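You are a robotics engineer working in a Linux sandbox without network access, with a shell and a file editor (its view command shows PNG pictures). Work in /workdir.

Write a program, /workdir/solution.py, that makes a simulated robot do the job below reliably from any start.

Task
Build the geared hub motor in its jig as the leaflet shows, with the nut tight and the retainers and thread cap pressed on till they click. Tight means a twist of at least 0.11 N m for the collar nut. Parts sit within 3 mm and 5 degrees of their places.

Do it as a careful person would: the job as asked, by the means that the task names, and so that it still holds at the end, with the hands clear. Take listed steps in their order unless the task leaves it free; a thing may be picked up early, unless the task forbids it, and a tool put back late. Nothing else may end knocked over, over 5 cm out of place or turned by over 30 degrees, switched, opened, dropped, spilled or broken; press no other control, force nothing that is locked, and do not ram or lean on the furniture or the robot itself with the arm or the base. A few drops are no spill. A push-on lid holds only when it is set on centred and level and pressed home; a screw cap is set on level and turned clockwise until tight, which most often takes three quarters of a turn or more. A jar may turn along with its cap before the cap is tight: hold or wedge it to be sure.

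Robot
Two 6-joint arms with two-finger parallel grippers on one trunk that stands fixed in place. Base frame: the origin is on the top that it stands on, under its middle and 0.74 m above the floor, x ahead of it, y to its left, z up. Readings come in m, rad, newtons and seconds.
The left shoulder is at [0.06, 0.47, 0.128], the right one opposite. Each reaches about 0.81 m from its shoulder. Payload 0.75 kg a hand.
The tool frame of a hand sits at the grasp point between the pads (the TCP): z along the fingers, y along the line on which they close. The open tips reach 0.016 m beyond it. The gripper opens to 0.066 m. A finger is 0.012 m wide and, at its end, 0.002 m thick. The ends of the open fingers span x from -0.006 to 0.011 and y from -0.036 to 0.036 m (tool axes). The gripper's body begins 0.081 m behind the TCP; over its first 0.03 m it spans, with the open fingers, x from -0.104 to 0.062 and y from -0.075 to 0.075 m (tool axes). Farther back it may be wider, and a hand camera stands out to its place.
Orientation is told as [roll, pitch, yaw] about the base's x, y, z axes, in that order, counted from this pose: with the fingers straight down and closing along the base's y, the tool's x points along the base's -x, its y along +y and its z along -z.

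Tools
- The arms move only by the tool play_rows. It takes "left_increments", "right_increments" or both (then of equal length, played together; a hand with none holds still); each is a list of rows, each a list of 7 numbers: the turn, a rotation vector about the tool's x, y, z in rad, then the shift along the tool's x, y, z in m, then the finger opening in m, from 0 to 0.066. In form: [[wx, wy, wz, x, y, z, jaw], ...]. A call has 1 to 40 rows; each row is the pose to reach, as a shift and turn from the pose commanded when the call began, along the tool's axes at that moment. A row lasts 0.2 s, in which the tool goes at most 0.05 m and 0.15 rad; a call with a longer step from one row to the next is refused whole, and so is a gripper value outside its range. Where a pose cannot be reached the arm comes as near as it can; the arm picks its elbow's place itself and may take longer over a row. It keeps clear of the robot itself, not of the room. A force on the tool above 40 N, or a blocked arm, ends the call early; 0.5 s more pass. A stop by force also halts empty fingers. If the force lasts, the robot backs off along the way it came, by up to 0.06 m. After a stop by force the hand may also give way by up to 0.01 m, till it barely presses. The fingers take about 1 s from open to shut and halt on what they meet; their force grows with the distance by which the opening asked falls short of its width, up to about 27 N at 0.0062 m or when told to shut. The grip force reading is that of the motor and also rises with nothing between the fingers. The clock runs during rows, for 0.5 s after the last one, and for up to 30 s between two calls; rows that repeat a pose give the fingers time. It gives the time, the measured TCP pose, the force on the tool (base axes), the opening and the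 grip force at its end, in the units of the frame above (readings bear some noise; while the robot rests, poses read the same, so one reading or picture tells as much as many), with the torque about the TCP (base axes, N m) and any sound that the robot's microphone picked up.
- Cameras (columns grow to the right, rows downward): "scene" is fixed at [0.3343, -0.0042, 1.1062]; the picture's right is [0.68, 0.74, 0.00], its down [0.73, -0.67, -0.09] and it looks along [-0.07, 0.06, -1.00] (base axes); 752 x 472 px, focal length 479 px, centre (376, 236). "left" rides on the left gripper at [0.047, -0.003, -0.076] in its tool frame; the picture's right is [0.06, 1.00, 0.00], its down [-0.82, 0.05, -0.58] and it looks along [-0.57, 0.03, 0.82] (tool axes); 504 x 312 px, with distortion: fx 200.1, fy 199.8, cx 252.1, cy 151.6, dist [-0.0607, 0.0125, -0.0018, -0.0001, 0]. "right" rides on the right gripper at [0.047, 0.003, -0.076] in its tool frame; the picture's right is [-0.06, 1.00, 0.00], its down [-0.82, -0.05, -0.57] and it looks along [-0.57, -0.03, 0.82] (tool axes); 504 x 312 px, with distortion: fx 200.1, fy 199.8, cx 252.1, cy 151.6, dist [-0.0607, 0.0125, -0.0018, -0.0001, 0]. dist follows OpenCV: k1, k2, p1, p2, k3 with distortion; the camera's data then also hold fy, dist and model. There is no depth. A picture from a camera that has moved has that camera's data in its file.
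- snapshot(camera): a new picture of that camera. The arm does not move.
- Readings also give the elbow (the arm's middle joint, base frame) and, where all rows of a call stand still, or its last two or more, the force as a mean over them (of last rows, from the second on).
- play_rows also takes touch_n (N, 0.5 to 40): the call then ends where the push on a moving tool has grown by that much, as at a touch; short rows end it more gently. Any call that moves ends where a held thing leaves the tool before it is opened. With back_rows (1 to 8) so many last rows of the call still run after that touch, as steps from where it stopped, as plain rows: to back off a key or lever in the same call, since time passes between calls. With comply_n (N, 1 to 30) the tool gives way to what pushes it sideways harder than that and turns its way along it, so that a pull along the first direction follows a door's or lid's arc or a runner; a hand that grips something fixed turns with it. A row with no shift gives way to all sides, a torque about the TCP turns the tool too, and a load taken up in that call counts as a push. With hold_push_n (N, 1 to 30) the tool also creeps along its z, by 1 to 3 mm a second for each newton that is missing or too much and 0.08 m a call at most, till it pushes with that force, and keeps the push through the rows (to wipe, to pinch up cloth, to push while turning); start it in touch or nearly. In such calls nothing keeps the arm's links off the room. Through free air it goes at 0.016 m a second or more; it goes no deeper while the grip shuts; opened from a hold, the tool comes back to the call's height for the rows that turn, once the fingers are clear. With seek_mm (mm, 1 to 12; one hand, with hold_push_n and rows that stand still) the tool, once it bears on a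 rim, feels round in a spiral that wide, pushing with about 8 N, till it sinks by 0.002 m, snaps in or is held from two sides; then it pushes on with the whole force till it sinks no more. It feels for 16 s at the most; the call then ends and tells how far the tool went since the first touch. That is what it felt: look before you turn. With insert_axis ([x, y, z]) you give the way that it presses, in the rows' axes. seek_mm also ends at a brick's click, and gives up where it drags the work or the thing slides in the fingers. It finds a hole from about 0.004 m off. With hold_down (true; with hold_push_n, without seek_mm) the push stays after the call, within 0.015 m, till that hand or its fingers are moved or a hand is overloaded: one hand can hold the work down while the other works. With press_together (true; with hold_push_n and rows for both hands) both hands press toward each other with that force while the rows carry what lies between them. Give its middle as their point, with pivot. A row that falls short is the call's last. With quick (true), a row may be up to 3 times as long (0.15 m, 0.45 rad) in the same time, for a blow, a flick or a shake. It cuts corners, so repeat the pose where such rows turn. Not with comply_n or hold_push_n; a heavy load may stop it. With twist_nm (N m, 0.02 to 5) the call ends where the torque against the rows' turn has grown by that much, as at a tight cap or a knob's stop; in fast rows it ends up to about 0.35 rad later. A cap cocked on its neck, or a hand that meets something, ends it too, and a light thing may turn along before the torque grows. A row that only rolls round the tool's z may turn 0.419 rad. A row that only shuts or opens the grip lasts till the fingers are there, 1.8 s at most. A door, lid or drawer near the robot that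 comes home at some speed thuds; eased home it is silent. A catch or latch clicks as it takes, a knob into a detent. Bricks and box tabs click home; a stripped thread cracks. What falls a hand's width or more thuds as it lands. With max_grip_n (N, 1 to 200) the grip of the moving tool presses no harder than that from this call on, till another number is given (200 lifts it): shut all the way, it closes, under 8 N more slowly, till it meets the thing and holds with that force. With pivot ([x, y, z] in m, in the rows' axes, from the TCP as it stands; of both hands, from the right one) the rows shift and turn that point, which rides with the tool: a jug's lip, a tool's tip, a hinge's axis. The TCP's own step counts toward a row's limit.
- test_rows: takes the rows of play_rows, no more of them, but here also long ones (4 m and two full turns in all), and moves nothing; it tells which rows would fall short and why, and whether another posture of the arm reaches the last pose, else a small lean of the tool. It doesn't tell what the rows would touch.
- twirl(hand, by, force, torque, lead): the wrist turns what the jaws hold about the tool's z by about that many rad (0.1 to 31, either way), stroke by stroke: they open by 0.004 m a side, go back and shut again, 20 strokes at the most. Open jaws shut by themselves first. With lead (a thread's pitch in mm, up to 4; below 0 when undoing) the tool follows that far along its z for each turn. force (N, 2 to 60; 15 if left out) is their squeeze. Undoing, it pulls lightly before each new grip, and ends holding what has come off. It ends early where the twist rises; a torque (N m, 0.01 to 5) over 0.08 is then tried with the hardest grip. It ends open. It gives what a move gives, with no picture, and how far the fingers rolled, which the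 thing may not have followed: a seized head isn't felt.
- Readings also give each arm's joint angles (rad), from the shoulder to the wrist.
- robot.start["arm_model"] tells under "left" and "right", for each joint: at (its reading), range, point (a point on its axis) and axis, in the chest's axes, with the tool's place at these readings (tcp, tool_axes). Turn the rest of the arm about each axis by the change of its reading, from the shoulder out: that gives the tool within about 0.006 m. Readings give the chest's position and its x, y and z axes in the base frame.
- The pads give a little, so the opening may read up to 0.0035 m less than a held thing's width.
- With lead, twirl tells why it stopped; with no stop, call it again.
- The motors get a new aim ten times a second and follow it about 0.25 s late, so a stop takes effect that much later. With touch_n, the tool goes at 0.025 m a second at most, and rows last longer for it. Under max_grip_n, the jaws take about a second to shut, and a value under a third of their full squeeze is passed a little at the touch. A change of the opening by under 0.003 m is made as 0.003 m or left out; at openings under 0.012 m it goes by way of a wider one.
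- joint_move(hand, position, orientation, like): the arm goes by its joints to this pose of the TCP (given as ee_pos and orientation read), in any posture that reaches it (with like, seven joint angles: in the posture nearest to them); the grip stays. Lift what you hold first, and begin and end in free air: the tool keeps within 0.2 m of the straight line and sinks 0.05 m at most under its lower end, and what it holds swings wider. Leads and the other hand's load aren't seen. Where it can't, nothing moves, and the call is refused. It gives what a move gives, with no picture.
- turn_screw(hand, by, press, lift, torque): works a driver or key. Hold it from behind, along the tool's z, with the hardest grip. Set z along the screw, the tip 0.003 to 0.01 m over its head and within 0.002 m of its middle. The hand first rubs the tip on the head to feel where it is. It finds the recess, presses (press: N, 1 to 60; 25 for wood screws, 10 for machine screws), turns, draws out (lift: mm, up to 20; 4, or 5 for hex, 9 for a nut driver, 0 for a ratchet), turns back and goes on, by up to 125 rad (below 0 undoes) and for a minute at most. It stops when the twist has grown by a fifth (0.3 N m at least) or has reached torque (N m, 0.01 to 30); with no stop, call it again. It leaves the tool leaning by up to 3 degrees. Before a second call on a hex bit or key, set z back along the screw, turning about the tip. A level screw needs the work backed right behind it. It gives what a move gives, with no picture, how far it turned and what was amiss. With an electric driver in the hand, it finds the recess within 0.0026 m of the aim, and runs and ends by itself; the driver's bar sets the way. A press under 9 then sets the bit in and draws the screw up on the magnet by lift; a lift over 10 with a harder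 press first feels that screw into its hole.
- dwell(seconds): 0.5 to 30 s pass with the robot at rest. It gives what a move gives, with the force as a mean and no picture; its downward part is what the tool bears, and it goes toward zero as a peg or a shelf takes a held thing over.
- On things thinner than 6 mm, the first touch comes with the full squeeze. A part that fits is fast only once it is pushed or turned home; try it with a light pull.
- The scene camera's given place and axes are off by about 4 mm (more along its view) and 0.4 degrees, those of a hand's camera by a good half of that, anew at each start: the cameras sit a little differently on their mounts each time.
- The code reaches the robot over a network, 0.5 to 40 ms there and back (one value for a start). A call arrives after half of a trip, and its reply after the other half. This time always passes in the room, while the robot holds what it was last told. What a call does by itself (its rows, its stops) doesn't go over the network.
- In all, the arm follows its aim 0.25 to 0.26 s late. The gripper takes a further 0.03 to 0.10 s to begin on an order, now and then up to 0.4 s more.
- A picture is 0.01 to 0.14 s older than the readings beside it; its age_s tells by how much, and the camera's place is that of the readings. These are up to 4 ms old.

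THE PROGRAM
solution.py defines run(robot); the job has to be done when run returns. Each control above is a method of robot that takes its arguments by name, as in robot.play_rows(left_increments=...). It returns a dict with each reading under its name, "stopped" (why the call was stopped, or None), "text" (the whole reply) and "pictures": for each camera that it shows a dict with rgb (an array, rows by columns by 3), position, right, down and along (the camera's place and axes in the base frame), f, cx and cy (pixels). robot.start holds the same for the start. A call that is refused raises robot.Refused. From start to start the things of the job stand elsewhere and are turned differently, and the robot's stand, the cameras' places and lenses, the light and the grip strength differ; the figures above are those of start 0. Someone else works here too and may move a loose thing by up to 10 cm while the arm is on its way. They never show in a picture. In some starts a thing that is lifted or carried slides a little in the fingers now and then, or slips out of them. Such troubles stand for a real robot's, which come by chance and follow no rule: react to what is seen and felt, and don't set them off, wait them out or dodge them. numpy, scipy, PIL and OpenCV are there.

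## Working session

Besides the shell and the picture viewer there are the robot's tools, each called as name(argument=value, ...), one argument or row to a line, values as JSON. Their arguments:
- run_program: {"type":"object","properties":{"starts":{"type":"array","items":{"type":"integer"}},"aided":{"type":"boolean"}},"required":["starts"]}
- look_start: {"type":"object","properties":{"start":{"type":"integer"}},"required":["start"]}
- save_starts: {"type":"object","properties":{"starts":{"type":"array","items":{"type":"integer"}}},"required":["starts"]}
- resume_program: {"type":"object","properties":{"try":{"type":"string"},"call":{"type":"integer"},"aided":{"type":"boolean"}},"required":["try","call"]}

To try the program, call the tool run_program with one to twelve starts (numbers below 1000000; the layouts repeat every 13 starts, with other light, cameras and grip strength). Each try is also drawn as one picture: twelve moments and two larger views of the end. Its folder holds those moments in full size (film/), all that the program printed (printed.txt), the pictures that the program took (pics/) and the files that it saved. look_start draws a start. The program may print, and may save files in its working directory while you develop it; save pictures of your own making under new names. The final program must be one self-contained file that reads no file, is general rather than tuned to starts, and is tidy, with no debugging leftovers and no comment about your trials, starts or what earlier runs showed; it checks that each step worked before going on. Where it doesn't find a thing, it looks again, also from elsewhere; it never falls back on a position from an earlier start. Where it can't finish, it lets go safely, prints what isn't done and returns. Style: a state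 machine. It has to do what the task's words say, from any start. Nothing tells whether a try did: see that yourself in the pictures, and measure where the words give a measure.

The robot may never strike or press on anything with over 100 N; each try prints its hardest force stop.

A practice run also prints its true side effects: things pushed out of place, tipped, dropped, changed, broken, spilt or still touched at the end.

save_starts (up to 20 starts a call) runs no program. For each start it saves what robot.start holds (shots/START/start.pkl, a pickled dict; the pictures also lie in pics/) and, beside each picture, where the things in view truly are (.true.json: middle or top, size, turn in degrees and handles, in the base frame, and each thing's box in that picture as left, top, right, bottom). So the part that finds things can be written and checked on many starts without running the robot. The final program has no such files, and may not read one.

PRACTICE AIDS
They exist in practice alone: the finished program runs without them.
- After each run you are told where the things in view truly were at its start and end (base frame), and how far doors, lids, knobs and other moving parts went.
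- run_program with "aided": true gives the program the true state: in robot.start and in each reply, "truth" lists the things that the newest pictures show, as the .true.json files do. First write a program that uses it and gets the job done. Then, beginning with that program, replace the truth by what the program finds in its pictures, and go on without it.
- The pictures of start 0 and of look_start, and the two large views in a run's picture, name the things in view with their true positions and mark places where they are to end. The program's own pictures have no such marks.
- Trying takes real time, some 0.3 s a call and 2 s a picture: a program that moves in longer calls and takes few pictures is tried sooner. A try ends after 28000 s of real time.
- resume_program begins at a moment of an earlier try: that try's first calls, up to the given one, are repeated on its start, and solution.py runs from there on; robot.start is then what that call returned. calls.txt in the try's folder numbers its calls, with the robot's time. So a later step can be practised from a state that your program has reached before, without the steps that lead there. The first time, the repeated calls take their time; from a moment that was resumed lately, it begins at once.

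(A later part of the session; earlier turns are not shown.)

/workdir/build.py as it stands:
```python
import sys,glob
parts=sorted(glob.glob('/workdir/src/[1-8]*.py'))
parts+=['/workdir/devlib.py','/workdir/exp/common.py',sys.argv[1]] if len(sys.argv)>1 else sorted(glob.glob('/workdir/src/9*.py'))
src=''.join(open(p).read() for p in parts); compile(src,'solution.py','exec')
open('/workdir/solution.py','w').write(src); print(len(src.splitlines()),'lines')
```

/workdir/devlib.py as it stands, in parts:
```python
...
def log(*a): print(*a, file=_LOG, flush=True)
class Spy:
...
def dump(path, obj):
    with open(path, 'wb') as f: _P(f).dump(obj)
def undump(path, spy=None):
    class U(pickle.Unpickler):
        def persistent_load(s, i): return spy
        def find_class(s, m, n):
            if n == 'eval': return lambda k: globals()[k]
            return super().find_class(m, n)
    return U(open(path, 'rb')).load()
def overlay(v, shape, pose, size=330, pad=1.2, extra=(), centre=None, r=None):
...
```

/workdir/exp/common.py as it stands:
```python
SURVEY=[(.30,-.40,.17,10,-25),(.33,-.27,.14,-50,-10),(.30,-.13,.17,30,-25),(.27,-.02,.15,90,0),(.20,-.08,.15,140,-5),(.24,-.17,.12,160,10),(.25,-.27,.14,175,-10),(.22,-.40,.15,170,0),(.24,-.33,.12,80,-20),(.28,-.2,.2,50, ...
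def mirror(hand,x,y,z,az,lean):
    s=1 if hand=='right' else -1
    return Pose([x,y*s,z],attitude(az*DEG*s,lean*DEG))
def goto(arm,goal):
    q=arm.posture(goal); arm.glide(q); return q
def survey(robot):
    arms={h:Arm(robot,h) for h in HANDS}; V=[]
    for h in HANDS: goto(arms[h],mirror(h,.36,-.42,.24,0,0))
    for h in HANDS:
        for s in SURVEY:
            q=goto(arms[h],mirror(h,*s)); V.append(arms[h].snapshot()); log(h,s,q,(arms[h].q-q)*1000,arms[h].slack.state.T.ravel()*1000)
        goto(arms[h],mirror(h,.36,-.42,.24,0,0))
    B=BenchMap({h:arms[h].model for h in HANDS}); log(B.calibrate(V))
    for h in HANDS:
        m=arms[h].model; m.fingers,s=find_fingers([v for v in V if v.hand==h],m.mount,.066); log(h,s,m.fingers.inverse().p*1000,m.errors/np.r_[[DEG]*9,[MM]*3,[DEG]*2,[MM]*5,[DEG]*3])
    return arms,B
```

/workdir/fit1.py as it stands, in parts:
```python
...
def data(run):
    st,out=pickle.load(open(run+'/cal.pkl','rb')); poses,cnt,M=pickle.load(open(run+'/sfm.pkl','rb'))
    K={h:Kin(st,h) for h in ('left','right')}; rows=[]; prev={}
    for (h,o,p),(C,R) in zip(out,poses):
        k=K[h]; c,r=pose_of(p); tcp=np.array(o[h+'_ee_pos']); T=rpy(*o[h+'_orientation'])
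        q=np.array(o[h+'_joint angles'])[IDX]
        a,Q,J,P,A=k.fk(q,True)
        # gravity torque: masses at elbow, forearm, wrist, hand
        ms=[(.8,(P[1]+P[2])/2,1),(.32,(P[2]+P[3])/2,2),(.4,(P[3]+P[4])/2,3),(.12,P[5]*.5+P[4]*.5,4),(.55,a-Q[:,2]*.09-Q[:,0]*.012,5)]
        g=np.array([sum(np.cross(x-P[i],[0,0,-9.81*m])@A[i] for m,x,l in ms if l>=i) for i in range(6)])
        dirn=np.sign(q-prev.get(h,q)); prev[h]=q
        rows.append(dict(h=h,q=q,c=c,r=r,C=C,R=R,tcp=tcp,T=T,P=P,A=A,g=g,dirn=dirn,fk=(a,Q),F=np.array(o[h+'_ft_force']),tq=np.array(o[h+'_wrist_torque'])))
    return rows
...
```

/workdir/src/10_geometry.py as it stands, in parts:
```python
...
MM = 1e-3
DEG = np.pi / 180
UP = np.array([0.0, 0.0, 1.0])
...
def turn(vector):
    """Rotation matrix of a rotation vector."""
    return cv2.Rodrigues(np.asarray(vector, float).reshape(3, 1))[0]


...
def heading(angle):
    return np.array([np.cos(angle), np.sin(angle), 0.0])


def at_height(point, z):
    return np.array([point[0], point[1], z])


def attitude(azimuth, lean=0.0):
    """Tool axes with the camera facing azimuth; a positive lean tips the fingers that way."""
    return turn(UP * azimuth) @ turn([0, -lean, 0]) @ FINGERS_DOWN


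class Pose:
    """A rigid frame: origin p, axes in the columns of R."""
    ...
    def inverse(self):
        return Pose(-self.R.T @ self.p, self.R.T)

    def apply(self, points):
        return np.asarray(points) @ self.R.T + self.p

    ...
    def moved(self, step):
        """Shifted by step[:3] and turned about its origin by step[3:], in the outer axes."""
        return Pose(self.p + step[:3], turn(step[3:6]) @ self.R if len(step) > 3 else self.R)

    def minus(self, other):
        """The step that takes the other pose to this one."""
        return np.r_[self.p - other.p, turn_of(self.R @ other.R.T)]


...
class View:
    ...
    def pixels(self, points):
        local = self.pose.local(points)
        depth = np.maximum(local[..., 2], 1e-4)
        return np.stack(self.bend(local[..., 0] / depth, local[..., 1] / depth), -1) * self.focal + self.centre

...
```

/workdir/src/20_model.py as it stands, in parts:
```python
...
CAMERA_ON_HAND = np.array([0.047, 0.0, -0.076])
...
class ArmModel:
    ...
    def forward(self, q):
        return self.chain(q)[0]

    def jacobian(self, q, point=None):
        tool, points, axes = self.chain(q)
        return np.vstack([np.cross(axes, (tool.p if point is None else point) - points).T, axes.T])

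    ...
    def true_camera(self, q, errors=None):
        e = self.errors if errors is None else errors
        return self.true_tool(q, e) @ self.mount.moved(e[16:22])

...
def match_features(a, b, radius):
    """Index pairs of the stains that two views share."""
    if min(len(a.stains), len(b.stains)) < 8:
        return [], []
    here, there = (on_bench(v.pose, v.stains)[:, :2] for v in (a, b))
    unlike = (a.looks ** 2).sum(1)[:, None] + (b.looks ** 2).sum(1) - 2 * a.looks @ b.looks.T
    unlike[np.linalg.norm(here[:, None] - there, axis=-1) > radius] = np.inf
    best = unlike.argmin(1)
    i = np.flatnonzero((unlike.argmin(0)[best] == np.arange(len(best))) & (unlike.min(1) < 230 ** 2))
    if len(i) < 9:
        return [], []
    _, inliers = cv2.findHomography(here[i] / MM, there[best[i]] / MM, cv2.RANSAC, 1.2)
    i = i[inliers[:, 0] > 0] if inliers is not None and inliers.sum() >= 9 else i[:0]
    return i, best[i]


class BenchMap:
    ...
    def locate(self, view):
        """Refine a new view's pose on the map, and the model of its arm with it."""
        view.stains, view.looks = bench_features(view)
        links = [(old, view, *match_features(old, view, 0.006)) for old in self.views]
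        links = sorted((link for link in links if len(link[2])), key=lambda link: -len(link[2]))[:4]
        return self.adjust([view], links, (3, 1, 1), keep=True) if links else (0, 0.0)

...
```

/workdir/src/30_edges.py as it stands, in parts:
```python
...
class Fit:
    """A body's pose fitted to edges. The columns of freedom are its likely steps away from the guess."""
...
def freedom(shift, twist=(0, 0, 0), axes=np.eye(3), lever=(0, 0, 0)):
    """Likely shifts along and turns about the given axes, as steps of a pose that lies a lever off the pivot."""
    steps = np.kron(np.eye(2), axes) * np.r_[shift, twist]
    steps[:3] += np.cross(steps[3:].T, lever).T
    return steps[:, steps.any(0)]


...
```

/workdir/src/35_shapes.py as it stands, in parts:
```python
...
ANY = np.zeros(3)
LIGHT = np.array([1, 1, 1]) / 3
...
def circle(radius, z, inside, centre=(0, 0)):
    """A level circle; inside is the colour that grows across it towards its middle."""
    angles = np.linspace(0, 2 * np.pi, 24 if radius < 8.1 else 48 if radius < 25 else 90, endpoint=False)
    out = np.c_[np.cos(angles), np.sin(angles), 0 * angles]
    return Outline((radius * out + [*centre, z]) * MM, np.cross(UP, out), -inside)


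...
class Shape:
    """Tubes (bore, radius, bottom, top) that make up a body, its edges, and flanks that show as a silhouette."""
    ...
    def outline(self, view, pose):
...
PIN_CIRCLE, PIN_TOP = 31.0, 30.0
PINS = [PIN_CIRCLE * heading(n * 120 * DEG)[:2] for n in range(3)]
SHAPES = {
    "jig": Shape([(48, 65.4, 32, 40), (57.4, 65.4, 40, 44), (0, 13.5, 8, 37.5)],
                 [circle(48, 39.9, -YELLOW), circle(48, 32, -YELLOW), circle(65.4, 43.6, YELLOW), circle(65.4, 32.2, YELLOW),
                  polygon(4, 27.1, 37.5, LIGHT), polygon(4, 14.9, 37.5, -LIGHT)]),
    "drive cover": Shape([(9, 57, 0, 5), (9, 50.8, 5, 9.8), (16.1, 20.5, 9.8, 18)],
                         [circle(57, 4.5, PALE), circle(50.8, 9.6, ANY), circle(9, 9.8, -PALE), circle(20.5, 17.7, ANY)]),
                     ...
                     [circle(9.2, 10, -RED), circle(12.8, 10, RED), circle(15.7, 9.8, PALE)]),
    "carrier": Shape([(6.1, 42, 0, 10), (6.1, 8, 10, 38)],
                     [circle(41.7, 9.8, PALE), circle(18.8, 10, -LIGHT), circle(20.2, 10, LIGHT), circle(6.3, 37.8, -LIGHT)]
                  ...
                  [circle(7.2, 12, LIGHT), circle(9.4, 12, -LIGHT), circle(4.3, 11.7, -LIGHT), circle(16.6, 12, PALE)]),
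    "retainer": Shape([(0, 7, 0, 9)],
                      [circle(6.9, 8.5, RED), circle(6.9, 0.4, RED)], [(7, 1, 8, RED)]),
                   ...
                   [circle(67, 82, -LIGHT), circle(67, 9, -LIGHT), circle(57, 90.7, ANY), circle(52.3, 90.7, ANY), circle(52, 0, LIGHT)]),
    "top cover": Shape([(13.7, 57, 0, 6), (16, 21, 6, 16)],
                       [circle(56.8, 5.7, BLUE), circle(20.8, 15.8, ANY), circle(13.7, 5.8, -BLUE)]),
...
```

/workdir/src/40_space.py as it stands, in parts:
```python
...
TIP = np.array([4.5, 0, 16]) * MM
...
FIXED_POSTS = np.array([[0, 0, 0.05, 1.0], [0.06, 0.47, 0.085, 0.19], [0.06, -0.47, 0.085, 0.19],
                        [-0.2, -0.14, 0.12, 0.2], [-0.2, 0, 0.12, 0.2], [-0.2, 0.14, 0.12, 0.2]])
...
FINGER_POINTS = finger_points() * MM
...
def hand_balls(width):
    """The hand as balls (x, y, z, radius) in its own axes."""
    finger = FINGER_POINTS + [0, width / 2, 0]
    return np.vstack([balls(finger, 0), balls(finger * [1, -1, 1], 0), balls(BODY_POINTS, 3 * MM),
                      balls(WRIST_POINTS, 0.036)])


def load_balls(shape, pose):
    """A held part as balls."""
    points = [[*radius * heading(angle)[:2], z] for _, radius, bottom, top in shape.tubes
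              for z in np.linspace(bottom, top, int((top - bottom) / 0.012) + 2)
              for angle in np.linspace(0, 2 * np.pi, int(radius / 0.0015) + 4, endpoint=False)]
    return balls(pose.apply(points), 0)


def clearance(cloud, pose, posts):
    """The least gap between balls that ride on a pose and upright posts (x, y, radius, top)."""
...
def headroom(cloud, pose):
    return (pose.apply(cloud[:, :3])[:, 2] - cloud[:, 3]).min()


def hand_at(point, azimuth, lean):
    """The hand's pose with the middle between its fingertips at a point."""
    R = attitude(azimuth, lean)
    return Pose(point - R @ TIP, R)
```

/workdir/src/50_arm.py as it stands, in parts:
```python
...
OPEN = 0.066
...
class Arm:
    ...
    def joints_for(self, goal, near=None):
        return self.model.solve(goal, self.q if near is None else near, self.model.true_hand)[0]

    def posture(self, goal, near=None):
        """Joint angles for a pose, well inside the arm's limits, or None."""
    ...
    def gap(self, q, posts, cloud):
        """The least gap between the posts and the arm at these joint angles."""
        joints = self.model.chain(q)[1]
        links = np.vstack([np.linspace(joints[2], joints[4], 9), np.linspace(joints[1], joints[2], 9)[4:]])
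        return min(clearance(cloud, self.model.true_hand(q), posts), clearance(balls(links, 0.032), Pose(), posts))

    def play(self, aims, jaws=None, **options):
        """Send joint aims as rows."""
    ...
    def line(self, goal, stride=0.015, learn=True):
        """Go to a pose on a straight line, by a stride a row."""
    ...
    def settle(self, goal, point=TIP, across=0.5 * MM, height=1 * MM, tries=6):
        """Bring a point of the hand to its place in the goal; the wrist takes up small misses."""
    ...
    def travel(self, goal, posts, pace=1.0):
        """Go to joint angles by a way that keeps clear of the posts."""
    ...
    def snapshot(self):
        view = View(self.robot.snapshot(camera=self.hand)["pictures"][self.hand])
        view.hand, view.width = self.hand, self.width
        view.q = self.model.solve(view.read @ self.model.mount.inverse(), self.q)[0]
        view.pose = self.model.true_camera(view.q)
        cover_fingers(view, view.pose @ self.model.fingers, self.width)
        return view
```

View /workdir/v/b.png

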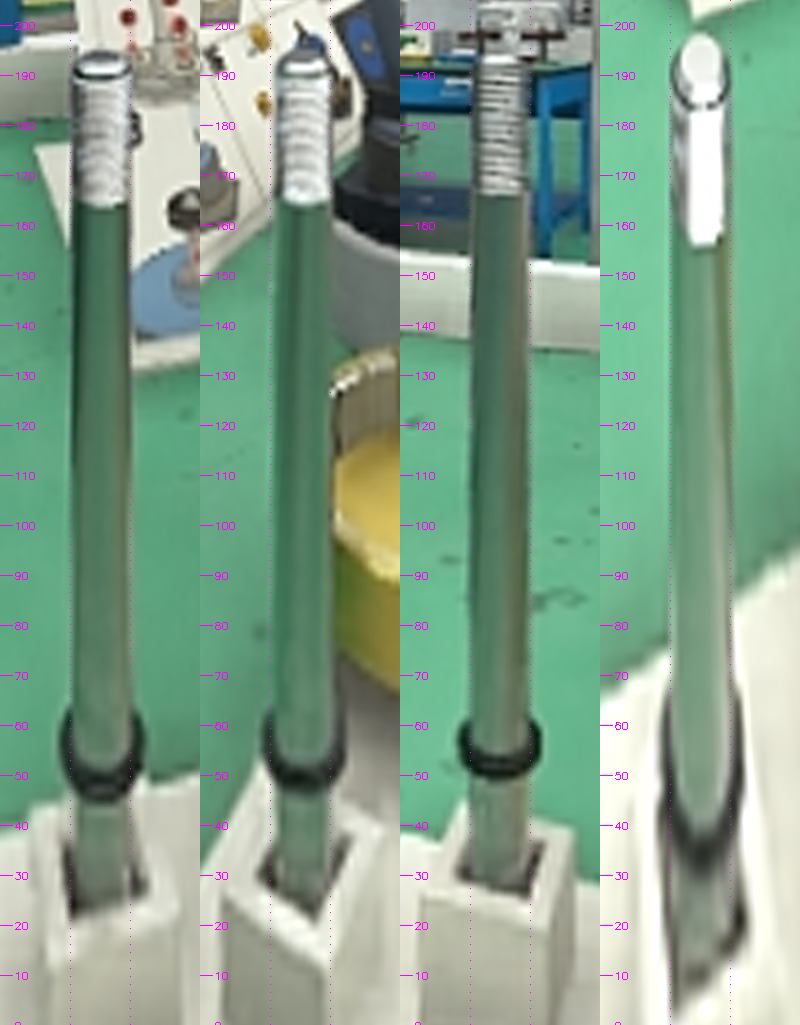

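```bash
cd /workdir; python - <<'EOF'
s=open('src/35_shapes.py').read()
s=s.replace('''    "carrier": Shape(''','''    "axle": Shape([(0, 6, 0, 186), (0, 8.5, 47, 50)],
                  [circle(8.4, 49.7, -LIGHT), circle(8.4, 47.3, -LIGHT)],
                  [(5.9, 30, 45, ANY), (5.9, 55, 105, ANY), (5.9, 107, 157, ANY), (5.9, 160, 183, ANY)]),
    "carrier": Shape(''')
open('src/35_shapes.py','w').write(s)
EOF
cat > exp/hand.py <<'EOF'

from collections import namedtuple
Grip = namedtuple("Grip", "width height offset spare lean")
GRIPS = {
    "drive cover": Grip(41, 11.5, 0, 20, 0),
    "bearing": Grip(32, 4.5, 0, 14, 0),
    "axle": Grip(12, 160, 0, 30, 0),
    "carrier": Grip(16, 24, 0, 14, 40),
    "gear": Grip(35, 3, 0, 12, 10),
    "retainer": Grip(14, 3, 0, 14, 10),
    "bell": Grip(6, 36, 42, 16, 0),
    "stator": Grip(26, 25, 0, 14, 0),
    "shell": Grip(5, 83.5, 54.5, 14, 0),
    "top cover": Grip(42, 7.5, 0, 20, 0),
    "seal": Grip(36, 2.5, 0, 14, 0),
    "spacer": Grip(20, 4, 0, 14, 0),
    "washer": Grip(30, -1, 0, 14, 0),
    "nut": Grip(19, 4, 0, 14, 0),
    "cap": Grip(18, 5, 0, 14, 0),
}


class Part:
    def __init__(self, kind, pose):
        self.kind, self.pose = kind, pose
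        self.fitted = False

    @property
    def shape(self):
        return SHAPES[self.kind]

    def posts(self):
        posts = [[*self.pose.apply([0, 0, top])[:2], radius, self.pose.p[2] + top] for _, radius, _, top in self.shape.tubes]
        if self.kind == "carrier":
            posts += [[*self.pose.apply(np.r_[pin, 0] * MM)[:2], 4 * MM, self.pose.p[2] + PIN_TOP * MM] for pin in PINS]
        return np.array(posts)


def grasp_pose(kind, pose, azimuth, lean, side=1):
    grip = GRIPS[kind]
    point = pose.apply(UP * grip.height * MM) + UP * TIP[0] * abs(np.sin(lean))
    return hand_at(point + side * grip.offset * MM * heading(azimuth + np.pi / 2), azimuth, lean)


def raised(pose, by):
    return pose.moved(UP * by)


def azimuth_of(pose):
    return np.arctan2(pose.R[1, 1], pose.R[0, 1]) - np.pi / 2


class Cell:
    def __init__(self, robot, arms, bench):
        self.robot, self.arms, self.bench, self.parts = robot, arms, bench, []
        self.shots = []

    def posts(self, but=None):
        return np.vstack([FIXED_POSTS] + [part.posts() for part in self.parts if part is not but])

    def look(self, arm, tag=''):
        view = arm.snapshot()
        before = view.pose
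        found = self.bench.locate(view)
        log('  look', tag, 'n%d' % found[0], 'jump', view.pose.minus(before) * 1000, 'left', view.pose.minus(arm.model.true_camera(view.q))[:3] * 1000)
        view.tag = tag
        return view

    def show(self, view, part, pose, extra=()):
        self.shots.append((view, part.kind, pose))
        im = overlay(view, part.shape, pose, 300, 1.5, extra)
        cv2.putText(im, view.tag, (3, 14), 0, .45, (0, 255, 255))
        TILES.append(im)

    def room(self, arm, poses, posts, width):
        """How well a hand can pass through poses: (merit, joint angles at the first)."""
        cloud = hand_balls(width)
        merit, qs = 0.02, []
        for pose in poses:
            near = posts[np.linalg.norm(posts[:, :2] - pose.p[:2], axis=1) < 0.3]
            merit = min(merit, clearance(cloud, pose, near), headroom(cloud[len(FINGER_POINTS) * 2:], pose) - 4 * MM)
            if merit < 2 * MM:
                return None
        for pose in (poses[0], poses[-1]):
            q = arm.posture(pose, qs[-1] if qs else None)
            if q is None:
                return None
            qs.append(q)
        merit = min(merit, arm.gap(qs[-1], posts, cloud[-1:]))
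        return None if merit < 2 * MM else (merit - 1.5 * MM * abs(qs[0][5]) - 4 * MM * abs(qs[0][3]), qs[0])

    def plan(self, part, seat, entry, hands, leans, lift=0.04, takes=None, puts=None):
        grip, best = GRIPS[part.kind], None
        posts, width = self.posts(part), min(OPEN, (grip.width + grip.spare) * MM)
        around = np.arange(0, 360, 15) * DEG
        for hand in hands:
            arm = self.arms[hand]
            for lean in np.array(leans) * DEG:
                for side in (1, -1) if grip.offset else (1,):
                    def choose(pose, heights, azimuths):
                        found = [(self.room(arm, [raised(grasp_pose(part.kind, pose, a, lean, side), h) for h in heights], posts, width), a) for a in azimuths]
                        return max(((*room, a) for room, a in found if room), key=lambda entry: entry[0], default=None)
                    take = choose(part.pose, [lift, 0], around if takes is None else takes)
                    put = take and choose(seat, np.linspace(entry + 0.012 - seat.p[2], 0, 3), around if puts is None else puts)
                    if put:
                        merit = min(take[0], put[0]) + 0.2 * (take[0] + put[0]) - 0.2 * MM * abs(lean / DEG - grip.lean)
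                        if best is None or merit > best[0]:
                            best = merit, arm, lean, side, take[2], put[2], take[0], put[0]
        log('plan', part.kind, best and (best[1].hand, best[2] / DEG, best[3], best[4] / DEG, best[5] / DEG, round(best[6] * 1000, 1), round(best[7] * 1000, 1)))
        return best[1:6]

    def miss(self, arm, goal, tag, point=TIP):
        log('  at', tag, 'miss', (arm.pose.apply(point) - goal.apply(point)) * 1000, 'deg', arm.pose.minus(goal)[3:] / DEG, 'call', self.robot.n, 'F', np.array(arm.reply[arm.hand + '_ft_force']))

    def pick(self, part, arm, azimuth, lean, side, lift=0.04, loose=None):
        grip = GRIPS[part.kind]
        loose = freedom([3 * MM, 3 * MM, 0], [0, 0, 5 * DEG * (part.kind in ('carrier', 'nut'))]) if loose is None else loose
        arm.jaw = min(OPEN, (grip.width + grip.spare) * MM)
        goal = grasp_pose(part.kind, part.pose, azimuth, lean, side)
        arm.travel(arm.posture(raised(goal, lift)), self.posts())
        view = self.look(arm, 'over ' + part.kind)
        fit = Fit([view], part.shape.outline, part.pose, loose, (6, 3, 2, 1.5, 1.5))
        log('  fit', fit.pose.minus(part.pose) * 1000, 'support %.2f' % fit.support, fit.count); self.show(view, part, fit.pose)
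        part.pose = fit.pose
        goal = grasp_pose(part.kind, part.pose, azimuth, lean, side)
        above = raised(goal, (part.shape.height - grip.height * MM) + 5 * MM)
        arm.line(above); self.miss(arm, above, 'above')
        arm.settle(above, across=1 * MM, height=2 * MM); self.miss(arm, above, 'above')
        arm.line(goal, 0.006); self.miss(arm, goal, 'grasp')
        arm.settle(goal, across=0.7 * MM); self.miss(arm, goal, 'grasp')
        arm.grip(0.0); self.miss(arm, goal, 'shut')
        log('  width %.1f force %.1f' % (arm.width * 1000, arm.reply[arm.hand + '_grasp_force']))
        view = self.look(arm, 'shut')
        fit = Fit([view], part.shape.outline, part.pose, loose)
        log('  fit', fit.pose.minus(part.pose) * 1000, 'support %.2f' % fit.support, fit.count); self.show(view, part, fit.pose)
        part.pose = fit.pose
        arm.hold = (view.pose @ arm.model.fingers).inverse() @ part.pose
        arm.load = load_balls(part.shape, arm.hold)
        arm.line(raised(arm.pose, lift), 0.008)
        self.in_hand(arm, part, 'lifted')

    def in_hand(self, arm, part, tag):
        view = self.look(arm, tag)
        hand = view.pose @ arm.model.fingers
        guess = hand @ arm.hold
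        fit = Fit([view], part.shape.outline, guess, freedom([0.5 * MM, 0.2 * MM, 0.5 * MM], [1 * DEG, 3 * DEG, 1 * DEG], hand.R, guess.p - hand.apply(TIP)))
        step = fit.pose.minus(guess)
        log('  in hand', step[:3] @ hand.R * 1000, step[3:] @ hand.R / DEG, 'support %.2f' % fit.support, fit.count, 'width %.1f' % (arm.width * 1000)); self.show(view, part, fit.pose)
        arm.hold = hand.inverse() @ fit.pose
        return view

    def seat_goal(self, arm, seat, azimuth):
        """The hand's pose that has the held part on its seat."""
        goal = Pose(seat.p) @ arm.hold.inverse()
        return Pose(seat.p, turn(UP * (azimuth - azimuth_of(goal)))) @ arm.hold.inverse()

    def put(self, part, arm, seat, entry, azimuth, over=2 * MM, pace=1.0):
        rise = entry - seat.p[2]
        hover = raised(self.seat_goal(arm, seat, azimuth), rise + 0.012)
        arm.travel(arm.posture(hover), self.posts(part), pace); self.miss(arm, hover, 'hover', arm.hold.p)
        self.in_hand(arm, part, 'hover')
        goal = self.seat_goal(arm, seat, azimuth)
        near = raised(goal, rise + 4 * MM)
        arm.line(near, 0.005); self.miss(arm, near, 'near', arm.hold.p)
        arm.settle(near, arm.hold.p, across=0.4 * MM, height=1.5 * MM); self.miss(arm, near, 'near', arm.hold.p)
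        for h in np.arange(rise - 2 * MM, 0, -0.02).tolist() + [-over]:
            arm.line(raised(goal, h), 0.004, learn=False); self.miss(arm, raised(goal, h), 'down %.0f' % (h * 1000), arm.hold.p)
        log('  part z', (arm.pose @ arm.hold).p * 1000, arm.reply.get('sound'), arm.reply['text'][-200:] if 'click' in arm.reply['text'] else '')
        part.pose = arm.pose @ arm.hold
        return goal

    def release(self, part, arm, up):
        grip = GRIPS[part.kind]
        arm.grip(min(OPEN, (grip.width + grip.spare) * MM)); arm.load = np.zeros((0, 4))
        arm.line(raised(arm.pose, up), 0.01, learn=False)
        view = self.look(arm, 'put')
        fit = Fit([view], part.shape.outline, part.pose, freedom([2 * MM] * 3, [2 * DEG] * 3))
        log('  lies at', fit.pose.p * 1000, 'tilt', fit.pose.R[:2, 2] / DEG, 'support %.2f' % fit.support, fit.count); self.show(view, part, fit.pose)
        part.pose = Pose(fit.pose.p, turn(UP * np.arctan2(fit.pose.R[1, 0], fit.pose.R[0, 0])))

    def find(self, kind, n=0):
        return [p for p in self.parts if p.kind == kind and not p.fitted][n]


TILES = []
def finish():
    if TILES:
        t = TILES + [TILES[0] * 0] * (-len(TILES) % 5)
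        cv2.imwrite('tiles.png', np.vstack([np.hstack(t[i:i + 5]) for i in range(0, len(t), 5)]))
START0 = [('jig', .1672, .0395, 0), ('drive cover', .308, -.1194, 0), ('bearing', .155, -.1115, 0), ('bearing', .176, .17, 0), ('axle', .0632, -.2358, .008),
          ('bell', .0632, -.1512, .008), ('carrier', .2935, -.2782, 0), ('gear', .156, -.186, 0), ('gear', .1968, -.2541, 0), ('gear', .099, -.345, 0),
          ('retainer', .270, .124, 0), ('retainer', .229, .179, 0), ('retainer', .347, .021, 0), ('stator', .298, .19, 0), ('shell', .011, .153, 0),
          ('top cover', .307, .307, 0), ('seal', .204, .344, 0), ('spacer', .206, .233, 0), ('washer', .198, .425, .014), ('nut', .133, .364, 0), ('cap', .228, .48, 0)]
def checkpoint(cell, name):
    print('checkpoint', name, 'call', cell.robot.n); log('checkpoint', name, 'call', cell.robot.n)
    shots, cell.shots = cell.shots, []
    dump('ck_%s.pkl' % name, (cell, cell.robot.n)); cell.shots = shots
def restore(robot, path):
    robot = Spy(robot); cell, robot.n = undump(path, robot); return cell
def guarded(body):
    def run(robot):
        box = []
        try: body(robot, box)
        except Exception:
            import traceback; print(traceback.format_exc()[-900:]); log(traceback.format_exc())
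        finish()
        if box: dump('shots.pkl', box[0].shots); print('calls', box[0].robot.n)
    return run
EOF
sed -i "s#'/workdir/exp/common.py',#'/workdir/exp/common.py','/workdir/exp/hand.py',#" build.py
cat > exp/e5.py <<'EOF'
@guarded
def run(robot,box):
    robot=Spy(robot); arms,B=survey(robot); C=Cell(robot,arms,B); box.append(C)
    C.parts=[Part(k,Pose([x,y,z],turn(UP*(k=='carrier')*31*DEG))) for k,x,y,z in START0]
    checkpoint(C,'survey')
    J=C.find('jig').pose
    p=C.find('drive cover'); seat=raised(J,.040)
    arm,lean,side,a1,a2=C.plan(p,seat,.044,['right'],[-20,-10,0,10,20])
    C.pick(p,arm,a1,lean,side); C.put(p,arm,seat,.044,a2); C.release(p,arm,.04); p.fitted=True
    checkpoint(C,'cover')
    cover=p
    p=C.find('bearing'); seat=Pose(at_height(cover.pose.p,.054))
    arm,lean,side,a1,a2=C.plan(p,seat,.058,['right'],[-20,-10,0,10,20])
    C.pick(p,arm,a1,lean,side); C.put(p,arm,seat,.058,a2); C.release(p,arm,.04); p.fitted=True
    checkpoint(C,'bearing')
EOF
python build.py exp/e5.py
```

```text
1130 lines
```

run_program(
  starts=[0],
)

```text
start 0: the program ran to its end; ended at 115 s after 92 calls; force stops 0; side effects: none; picture: runs/013_start0/film.png
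truly, at the start (base frame, m): drive cover middle [0.31, -0.119, 0.009], turned 90.0 degrees; sealed bearing middle [0.157, -0.111, 0.005], turned 121.0 degrees; long axle middle [0.065, -0.235, 0.101], turned 90.0 degrees; planet carrier middle [0.295, -0.278, 0.019], turned 61.0 degrees; planet gear middle [0.158, -0.186, 0.006], turned 77.0 degrees; planet gear middle [0.198, -0.254, 0.006], turned 71.0 degrees; planet gear middle [0.101, -0.345, 0.006], turned 58.0 degrees; rotor bell middle [0.065, -0.15, 0.034], turned 90.0 degrees; small stator middle [0.3, 0.19, 0.019], turned 85.0 degrees; hub shell middle [0.013, 0.153, 0.046], turned 70.0 degrees; top cover middle [0.309, 0.307, 0.008], turned 93.0 degrees; sealed bearing middle [0.178, 0.17, 0.005], turned 122.0 degrees; dust seal middle [0.206, 0.344, 0.005], turned 107.0 degrees; brass spacer middle [0.208, 0.233, 0.007], turned 60.0 degrees; thick washer middle [0.2, 0.425, 0.016], turned 90.0 degrees; gear retainer middle [0.272, 0.124, 0.005], turned 80.0 degrees
truly, at the end (base frame, m): drive cover middle [0.17, 0.04, 0.049], turned 105.0 degrees; sealed bearing middle [0.17, 0.04, 0.061], turned 151.0 degrees; planet carrier middle [0.295, -0.278, 0.019], turned 61.0 degrees; planet gear middle [0.158, -0.186, 0.006], turned 77.0 degrees; planet gear middle [0.198, -0.254, 0.006], turned 71.0 degrees; planet gear middle [0.101, -0.345, 0.006], turned 58.0 degrees; rotor bell middle [0.065, -0.15, 0.034], turned 90.0 degrees; small stator middle [0.3, 0.19, 0.019], turned 85.0 degrees; hub shell middle [0.013, 0.153, 0.046], turned 70.0 degrees; top cover middle [0.309, 0.307, 0.008], turned 93.0 degrees; sealed bearing middle [0.178, 0.17, 0.005], turned 122.0 degrees; dust seal middle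 [0.206, 0.344, 0.005], turned 107.0 degrees; brass spacer middle [0.208, 0.233, 0.007], turned 60.0 degrees; thick washer middle [0.2, 0.425, 0.016], turned 90.0 degrees; gear retainer middle [0.272, 0.124, 0.005], turned 80.0 degrees; gear retainer middle [0.349, 0.021, 0.005], turned 97.0 degrees
checkpoint survey call 44
checkpoint cover call 70
checkpoint bearing call 92
calls 92
```

```bash
cd /workdir; tail -n +24 runs/013_start0/log.txt; head -50 runs/013_start0/calls.txt | tail -8 | cut -c1-200
```

```text
checkpoint survey call 44
plan drive cover ('right', np.float64(0.0), 1, np.float64(59.99999999999999), np.float64(75.0), np.float64(19.8), np.float64(7.4))
  look over drive cover n129 jump [ 0.47  0.35 -0.04 -0.03 -0.21 -0.15] left [ 0.01  0.01 -0.02]
  fit [ 0.54 -0.22  0.    0.    0.    0.  ] support 0.62 229
  at above miss [-0.01  2.08 -0.19] deg [ 0.4  -0.34 -0.2 ] call 47 F [0.5 0.5 1.5]
  at above miss [ 0.25  0.74 -0.68] deg [ 0.3  -0.15 -0.14] call 49 F [0.4 0.2 0.8]
  at grasp miss [ 1.16 -0.46  0.77] deg [-0.41 -0.12  0.22] call 50 F [0.6 0.2 1.3]
  at grasp miss [-0.14 -0.67  0.56] deg [-0.42  0.21  0.1 ] call 51 F [-0.4 -0.4 -0.5]
  at shut miss [-0.15 -0.7   0.57] deg [-0.52  0.26  0.1 ] call 52 F [-0.1  0.6  0.2]
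  width 41.4 force 27.5
  look shut n103 jump [-0.29  0.11 -0.21  0.06 -0.85 -0.49] left [-0.07  0.05 -0.11]
  fit [0.04 0.03 0.   0.   0.   0.  ] support 0.58 193
  look lifted n130 jump [ 0.08  0.07 -0.09  0.01 -0.28  0.67] left [ 0.04  0.04 -0.07]
  in hand [-0.09 -0.   -0.06] [ 0.08 -0.7  -0.  ] support 0.60 193 width 41.4
  at hover miss [-3.59 -0.61 -0.32] deg [-0.13 -0.11 -0.14] call 57 F [-0.6 -7.2 -2.3]
  look hover n82 jump [-0.38 -0.13  0.33  0.41  0.62  0.75] left [-0.13 -0.06  0.13]
  in hand [-0.01  0.01 -0.17] [-0.11 -0.53  0.  ] support 0.56 193 width 41.4
  at near miss [4.03 2.02 4.11] deg [ 0.95 -0.08 -0.15] call 59 F [-0.7 -2.1 -0.3]
  at near miss [-0.14 -1.61  0.92] deg [-0.57 -0.04  0.  ] call 65 F [-0.8 -3.8 -3.8]
  at down 2 miss [-0.3  -0.01  0.58] deg [-0.14  0.03  0.03] call 66 F [0.3 0.2 0.1]
  at down -2 miss [ 0.81 -0.41  2.68] deg [-0.14  0.03  0.15] call 67 F [ 0.6 -1.1  8. ]
  part z [168.01  39.09  40.68] None 
  look put n101 jump [ 0.1   0.13  0.01  0.13 -0.19 -0.14] left [ 0.05  0.06 -0.  ]
  lies at [167.67  38.63  40.04] tilt [-0.03 -0.33] support 0.60 234
checkpoint cover call 70
plan bearing ('right', np.float64(0.0), 1, np.float64(45.0), np.float64(75.0), np.float64(19.2), np.float64(2.4))
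  look over bearing n207 jump [ 0.1   0.34  0.31  0.67 -0.55 -0.22] left [0.09 0.14 0.17]
  fit [ 0.67 -0.25  0.    0.    0.    0.  ] support 0.86 144
  at above miss [-0.63 -0.82 -2.92] deg [-0.04  0.08 -0.25] call 73 F [0.4 0.5 2.1]
  at above miss [-0.18  0.01  0.49] deg [-0.21  0.07  0.19] call 75 F [-0.6 -0.7 -1.3]
  at grasp miss [-0.61 -0.23 -0.35] deg [-0.04  0.17  0.06] call 76 F [0.5 1.4 2.7]
  at grasp miss [-0.61 -0.23 -0.35] deg [-0.04  0.17  0.06] call 76 F [0.5 1.4 2.7]
  at shut miss [-0.62 -0.63 -1.54] deg [-0.19  0.09 -0.63] call 77 F [0.1 0.2 3.3]
  width 30.4 force 26.8
  look shut n141 jump [ 0.17 -0.5   0.05 -0.55 -0.16 -1.03] left [ 0.1  -0.23  0.05]
  fit [ 0.29 -0.13  0.    0.    0.    0.  ] support 0.88 125
  look lifted n162 jump [-0.08 -0.11 -0.15 -0.26 -0.23 -0.82] left [-0.04 -0.09 -0.1 ]
  in hand [ 0.07  0.   -0.11] [-0.01  0.02 -0.  ] support 0.83 125 width 30.4
  at hover miss [-1.59 -2.12 -0.98] deg [-0.35  0.4   0.34] call 82 F [-2.  -6.4 -1.5]
  look hover n69 jump [-0.11 -0.32  0.06 -0.48 -0.1  -0.47] left [-0.07 -0.21  0.06]
  in hand [-0.01 -0.   -0.14] [ 0.07 -0.16 -0.  ] support 0.74 125 width 30.4
  at near miss [ 0.26  0.08 -1.72] deg [-0.24 -0.12  0.02] call 84 F [-0.4 -0.9  1. ]
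  at near miss [ 0.33  0.12 -1.34] deg [-0.11 -0.04  0.02] call 87 F [-0.1 -0.3 -0.9]
  at down 2 miss [0.14 0.   0.25] deg [ 0.12 -0.09  0.04] call 88 F [0.2 0.5 5. ]
  at down -2 miss [ 0.14 -0.    4.15] deg [ 0.12 -0.09  0.04] call 89 F [-0.5 -0.9  4.9]
  part z [167.81  38.63  56.15] None 
  look put n93 jump [-0.13 -0.04  0.13  0.13  0.41  0.42] left [-0.11 -0.03  0.09]
  lies at [167.64  38.71  56.14] tilt [-0.03 -0.37] support 0.78 144
checkpoint bearing call 92
43 52.9 s snapshot
44 55.3 s play_rows
45 72.2 s play_rows
46 72.2 s snapshot
47 73.5 s play_rows
48 74.3 s play_rows
49 75.0 s play_rows
50 75.9 s play_rows
```

View /workdir/runs/013_start0/tiles.png

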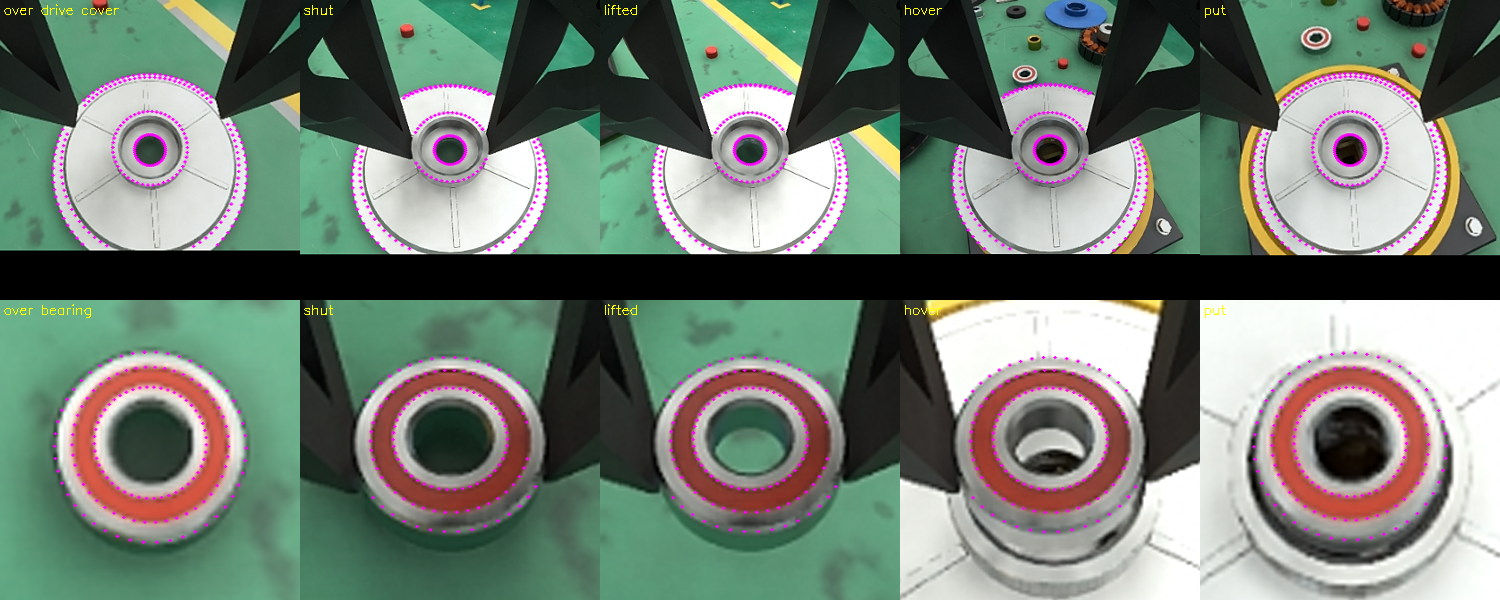

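```bash
cd /workdir; cat >> exp/hand.py <<'EOF'
STIFF = np.array([43, 265, 227, 10, 37, 10.4])
def press(C, arm, top, azimuth, lean, width, forces=(5, 10, 15, 20, 25, 30), depth=0.0):
    goal = hand_at(top + UP * TIP[0] * abs(np.sin(lean)), azimuth, lean)
    arm.jaw = width
    arm.travel(arm.posture(raised(goal, .02)), C.posts()); C.look(arm, 'press')
    arm.line(raised(goal, .004), .006); arm.settle(raised(goal, .004), across=.6 * MM, height=2 * MM); C.miss(arm, goal, 'ready')
    q0 = arm.joints_for(raised(goal, -depth)); J = arm.model.jacobian(q0, arm.model.forward(q0).apply(TIP))
    arm.line(goal, .004, learn=False); C.miss(arm, goal, 'touch'); lead = arm.aim - arm.joints_for(goal)
    for f in forces:
        aim = q0 + lead + J[:3].T @ (-f * UP) / STIFF
        arm.play(list(np.linspace(arm.aim, aim, 3)[1:]) + [aim] * 2); r = arm.reply
        C.miss(arm, goal, 'press %d' % f); W = np.r_[r[arm.hand + '_ft_force'], r[arm.hand + '_wrist_torque']]
        log('     lead', (arm.aim - arm.q - lead) * 1000, 'tau', -arm.model.jacobian(arm.q).T @ W, [l for l in r['text'].split('\n') if 'ound' in l or 'click' in l])
    arm.play(list(np.linspace(arm.aim, q0 + lead, 4)[1:]))
    C.miss(arm, goal, 'eased')
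    arm.line(raised(goal, .03), .008, learn=False)
def relook(C, arm, part):
    view = C.look(arm, 'after')
    fit = Fit([view], part.shape.outline, part.pose, freedom([2 * MM, 2 * MM, 4 * MM], [2 * DEG] * 3), (8, 4, 2, 1.5, 1.5))
    log('  lies at', fit.pose.p * 1000, 'tilt', fit.pose.R[:2, 2] / DEG, 'support %.2f' % fit.support, fit.count); C.show(view, part, fit.pose)
    part.pose = Pose(fit.pose.p, part.pose.R)
EOF
cat > exp/e6.py <<'EOF'
@guarded
def run(robot,box):
    C=restore(robot,'/workdir/runs/013_start0/ck_bearing.pkl'); box.append(C); arm=C.arms['right']
    b=[p for p in C.parts if p.kind=='bearing'][0]
    press(C,arm,b.pose.apply([0,0,.010]),75*DEG,0,.022,depth=.003)
    log(arm.reply['text'], arm.reply.keys())
    b.pose=raised(b.pose,-.004); relook(C,arm,b)
    checkpoint(C,'pressed')
EOF
python build.py exp/e6.py
```

```text
1144 lines
```

resume_program(
  try="013_start0",
  call=92,
)

```text
start 0: the program ran to its end; ended at 130 s after 13 calls; force stops 0; side effects: none; picture: runs/014_start0/film.png
truly, at the start (base frame, m): drive cover middle [0.31, -0.119, 0.009], turned 90.0 degrees; sealed bearing middle [0.157, -0.111, 0.005], turned 121.0 degrees; long axle middle [0.065, -0.235, 0.101], turned 90.0 degrees; planet carrier middle [0.295, -0.278, 0.019], turned 61.0 degrees; planet gear middle [0.158, -0.186, 0.006], turned 77.0 degrees; planet gear middle [0.198, -0.254, 0.006], turned 71.0 degrees; planet gear middle [0.101, -0.345, 0.006], turned 58.0 degrees; rotor bell middle [0.065, -0.15, 0.034], turned 90.0 degrees; small stator middle [0.3, 0.19, 0.019], turned 85.0 degrees; hub shell middle [0.013, 0.153, 0.046], turned 70.0 degrees; top cover middle [0.309, 0.307, 0.008], turned 93.0 degrees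; sealed bearing middle [0.178, 0.17, 0.005], turned 122.0 degrees; dust seal middle [0.206, 0.344, 0.005], turned 107.0 degrees; brass spacer middle [0.208, 0.233, 0.007], turned 60.0 degrees; thick washer middle [0.2, 0.425, 0.016], turned 90.0 degrees; gear retainer middle [0.272, 0.124, 0.005], turned 80.0 degrees
truly, at the end (base frame, m): drive cover middle [0.17, 0.04, 0.049], turned 105.0 degrees; sealed bearing middle [0.17, 0.04, 0.055], turned 151.0 degrees; planet carrier middle [0.295, -0.278, 0.019], turned 61.0 degrees; planet gear middle [0.158, -0.186, 0.006], turned 77.0 degrees; planet gear middle [0.198, -0.254, 0.006], turned 71.0 degrees; planet gear middle [0.101, -0.345, 0.006], turned 58.0 degrees; rotor bell middle [0.065, -0.15, 0.034], turned 90.0 degrees; small stator middle [0.3, 0.19, 0.019], turned 85.0 degrees; hub shell middle [0.013, 0.153, 0.046], turned 70.0 degrees; top cover middle [0.309, 0.307, 0.008], turned 93.0 degrees; sealed bearing middle [0.178, 0.17, 0.005], turned 122.0 degrees; dust seal middle [0.206, 0.344, 0.005], turned 107.0 degrees; brass spacer middle [0.208, 0.233, 0.007], turned 60.0 degrees; thick washer middle [0.2, 0.425, 0.016], turned 90.0 degrees; gear retainer middle [0.272, 0.124, 0.005], turned 80.0 degrees; gear retainer middle [0.349, 0.021, 0.005], turned 97.0 degrees
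checkpoint pressed call 105
calls 105
```

```bash
cd /workdir; cat runs/014_start0/log.txt
```

```text
  look press n80 jump [-0.14  0.01 -0.06  0.    0.64  0.53] left [-0.11  0.01 -0.04]
  at ready miss [0.21 0.35 4.7 ] deg [ 0.2  -0.15 -0.27] call 95 F [ 0.1 -0.1  2.2]
  at touch miss [-0.66  0.04 -0.69] deg [-0.14  0.18  0.14] call 96 F [-0.7 -2.9  2.8]
  at press 5 miss [-0.85  0.68 -1.2 ] deg [0.02 0.14 0.15] call 97 F [-1.2 -0.8 14.2]
     lead [-0.88  8.94 14.01 -4.58 -7.49  2.02] tau [-0.52  7.24  3.78 -0.18 -0.37 -0.01] []
  at press 10 miss [-0.76  0.27 -4.9 ] deg [-0.03  0.15  0.16] call 98 F [ 0.5  0.4 12.6]
     lead [-0.51 16.78 11.35 -6.77  1.86  2.57] tau [ 0.21  6.47  3.68  0.05 -0.06 -0.  ] []
  at press 15 miss [-0.54  0.44 -6.28] deg [-0.17  0.07  0.16] call 99 F [-0.1  2.4 17.8]
     lead [-0.95 22.85 19.65 -6.94  0.97  1.75] tau [-0.35  9.36  5.74 -0.35  0.36  0.04] []
  at press 20 miss [-0.54  0.35 -6.28] deg [-0.11  0.06  0.16] call 100 F [ 1.8  3.3 26.3]
     lead [-0.93 33.87 23.88 -9.01  2.27  1.77] tau [ 0.54 13.85  8.55 -0.16  0.59  0.02] []
  at press 25 miss [-0.54  0.35 -6.29] deg [-0.11  0.06  0.16] call 101 F [ 0.   2.9 29.4]
     lead [ -0.93  43.66  30.28 -11.12   1.62   1.73] tau [-0.3  15.51  9.33 -0.56  0.5  -0.02] []
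  at press 30 miss [-0.4   0.37 -6.28] deg [-0.09 -0.07  0.16] call 102 F [ 0.2 -0.6 36. ]
     lead [ -1.52  54.12  35.53 -11.17   2.39   0.76] tau [ 0.19 19.   10.63 -0.5   0.04 -0.02] []
  at eased miss [-0.5   0.27 -6.18] deg [-0.09 -0.07  0.16] call 103 F [-0.3 -2.8  0.7]
time_s: 129.8
left_ee_pos: [0.3605, 0.418, 0.2396]
left_orientation: [-0.005, -0.002, -0.003]
left_ft_force: [-2.1, -0.7, -1.3]
left_wrist_torque: [0.02, -0.06, 0.01]
left_gripper_width: 0.0661
left_grasp_force: 0.0
left_joint angles: [0.168, -0.182, 0.0, 1.735, 0.005, 1.587, 0.164]
left_elbow: [0.0638, 0.469, 0.434]
right_ee_pos: [0.1696, 0.0427, 0.1142]
right_orientation: [0.019, 0.003, 1.306]
right_ft_force: [-0.7, 0.7, -2.8]
right_wrist_torque: [0.12, -0.04, 0.01]
right_gripper_width: 0.0214
right_grasp_force: 0.1
right_joint angles: [1.353, 0.634, 0.0, 1.007, 0.019, 1.504, 0.045]
right_elbow: [0.1091, -0.25, 0.335]
right joints allow a turn about the tool's z of: [2.967, -2.967]
chest position: [0.0001, -0.0, 0.128]
chest axes: [[1.0, 0.0, 0.0], [0.0, 1.0, 0.0], [0.0, 0.0, 1.0]] dict_keys(['stopped', 'text', 'time_s', 'left_ee_pos', 'left_orientation', 'left_ft_force', 'left_wrist_torque', 'left_gripper_width', 'left_grasp_force', 'left_joint angles', 'left_elbow', 'right_ee_pos', 'right_orientation', 'right_ft_force', 'right_wrist_torque', 'right_gripper_width', 'right_grasp_force', 'right_joint angles', 'right_elbow', "right joints allow a turn about the tool's z of", 'chest position', 'chest axes'])
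  look after n72 jump [-0.03  0.15 -0.01  0.5   0.12  0.17] left [-0.02  0.12 -0.01]
  lies at [167.65  38.9   50.02] tilt [0.14 0.04] support 0.88 144
checkpoint pressed call 105
```

```bash
cd /workdir
cat >> exp/hand.py <<'EOF'
def view_pose(point, azimuth, lean, distance, off=18 * DEG):
    R = attitude(azimuth, lean)
    return Pose(point - R @ (distance * np.array([-np.sin(off), 0, np.cos(off)]) + CAMERA_ON_HAND), R)
def observe(C, arm, point, azimuth, lean, distance, tag, off=18 * DEG, extra=None):
    arm.jaw = OPEN
    posts = C.posts() if extra is None else np.vstack([C.posts(), extra])
    arm.travel(arm.posture(view_pose(point, azimuth, lean, distance, off)), posts)
    return C.look(arm, tag)
def park(C, arm):
    arm.travel(arm.posture(mirror(arm.hand, .36, -.42, .24, 0, 0)), C.posts())
def full(view, shape=None, pose=None):
    im = cv2.resize(view.rgb[..., ::-1], None, fx=2, fy=2, interpolation=cv2.INTER_CUBIC)
    if shape:
        for p in view.pixels(pose.apply(shape.outline(view, pose).points)): cv2.circle(im, tuple(np.int32((p * 2 + .5) * 16)), 12, (255, 0, 255), -1, cv2.LINE_AA, 4)
    FULL.append(im[::-1, ::-1])
    f = FULL + [im * 0] * (len(FULL) % 2)
    cv2.imwrite('full.png', np.vstack([np.hstack(f[i:i + 2]) for i in range(0, len(f), 2)]))
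FULL = []
EOF
cat > exp/e7.py <<'EOF'
@guarded
def run(robot,box):
    C=restore(robot,'/workdir/runs/014_start0/ck_pressed.pkl'); box.append(C); arm=C.arms['right']; L=C.arms['left']
    b=[p for p in C.parts if p.kind=='bearing'][0]
    p=C.find('axle'); mid=p.pose.apply([0,0,.1])
    V=[observe(C,arm,mid,a*DEG,20*DEG,.19,'axle',30*DEG) for a in (200,125)]
    loose=freedom([2*MM,2*MM,0],[1.5*DEG,1.5*DEG,0])
    fit=Fit(V,p.shape.outline,p.pose,loose,(6,3,2,1.5,1.5)); log('axle',fit.pose.p*1000,fit.pose.R[:2,2]/DEG,fit.support); p.pose=fit.pose
    for v in V: C.show(v,p,p.pose)
    seat=Pose(at_height(b.pose.p,.013)); sq=np.arange(4)*90*DEG
    arm,lean,side,a1,a2=C.plan(p,seat,.06,['right'],[-20,-10,0,10,20],takes=sq,puts=sq)
    C.pick(p,arm,a1,lean,side,loose=loose*.15)
    checkpoint(C,'axle_held')
    hover=raised(C.seat_goal(arm,seat,a2),.059); arm.travel(arm.posture(hover),C.posts(p))
    v=C.in_hand(arm,p,'hover'); full(v,p.shape,arm.pose@arm.hold)
    w=observe(C,L,at_height(seat.p,.1),-150*DEG,25*DEG,.22,'side',25*DEG)
    g=arm.pose@arm.hold
    fit=Fit([v,w],p.shape.outline,g,freedom([1*MM]*3,[2*DEG,2*DEG,0],lever=g.p-arm.pose.apply(TIP)),(6,3,2,1.5,1.5))
    log('two views',fit.pose.minus(g)*1000,fit.support); full(w,p.shape,fit.pose)
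    arm.hold=arm.pose.inverse()@fit.pose
    checkpoint(C,'axle_hover')
    C.put(p,arm,seat,.06,a2,over=6*MM)
    w=C.look(L,'side'); full(w,p.shape,arm.pose@arm.hold)
    C.release(p,arm,.04); p.fitted=True
    w=C.look(L,'side'); full(w,p.shape,p.pose)
    checkpoint(C,'axle')
EOF
python build.py exp/e7.py
```

```text
1180 lines
```

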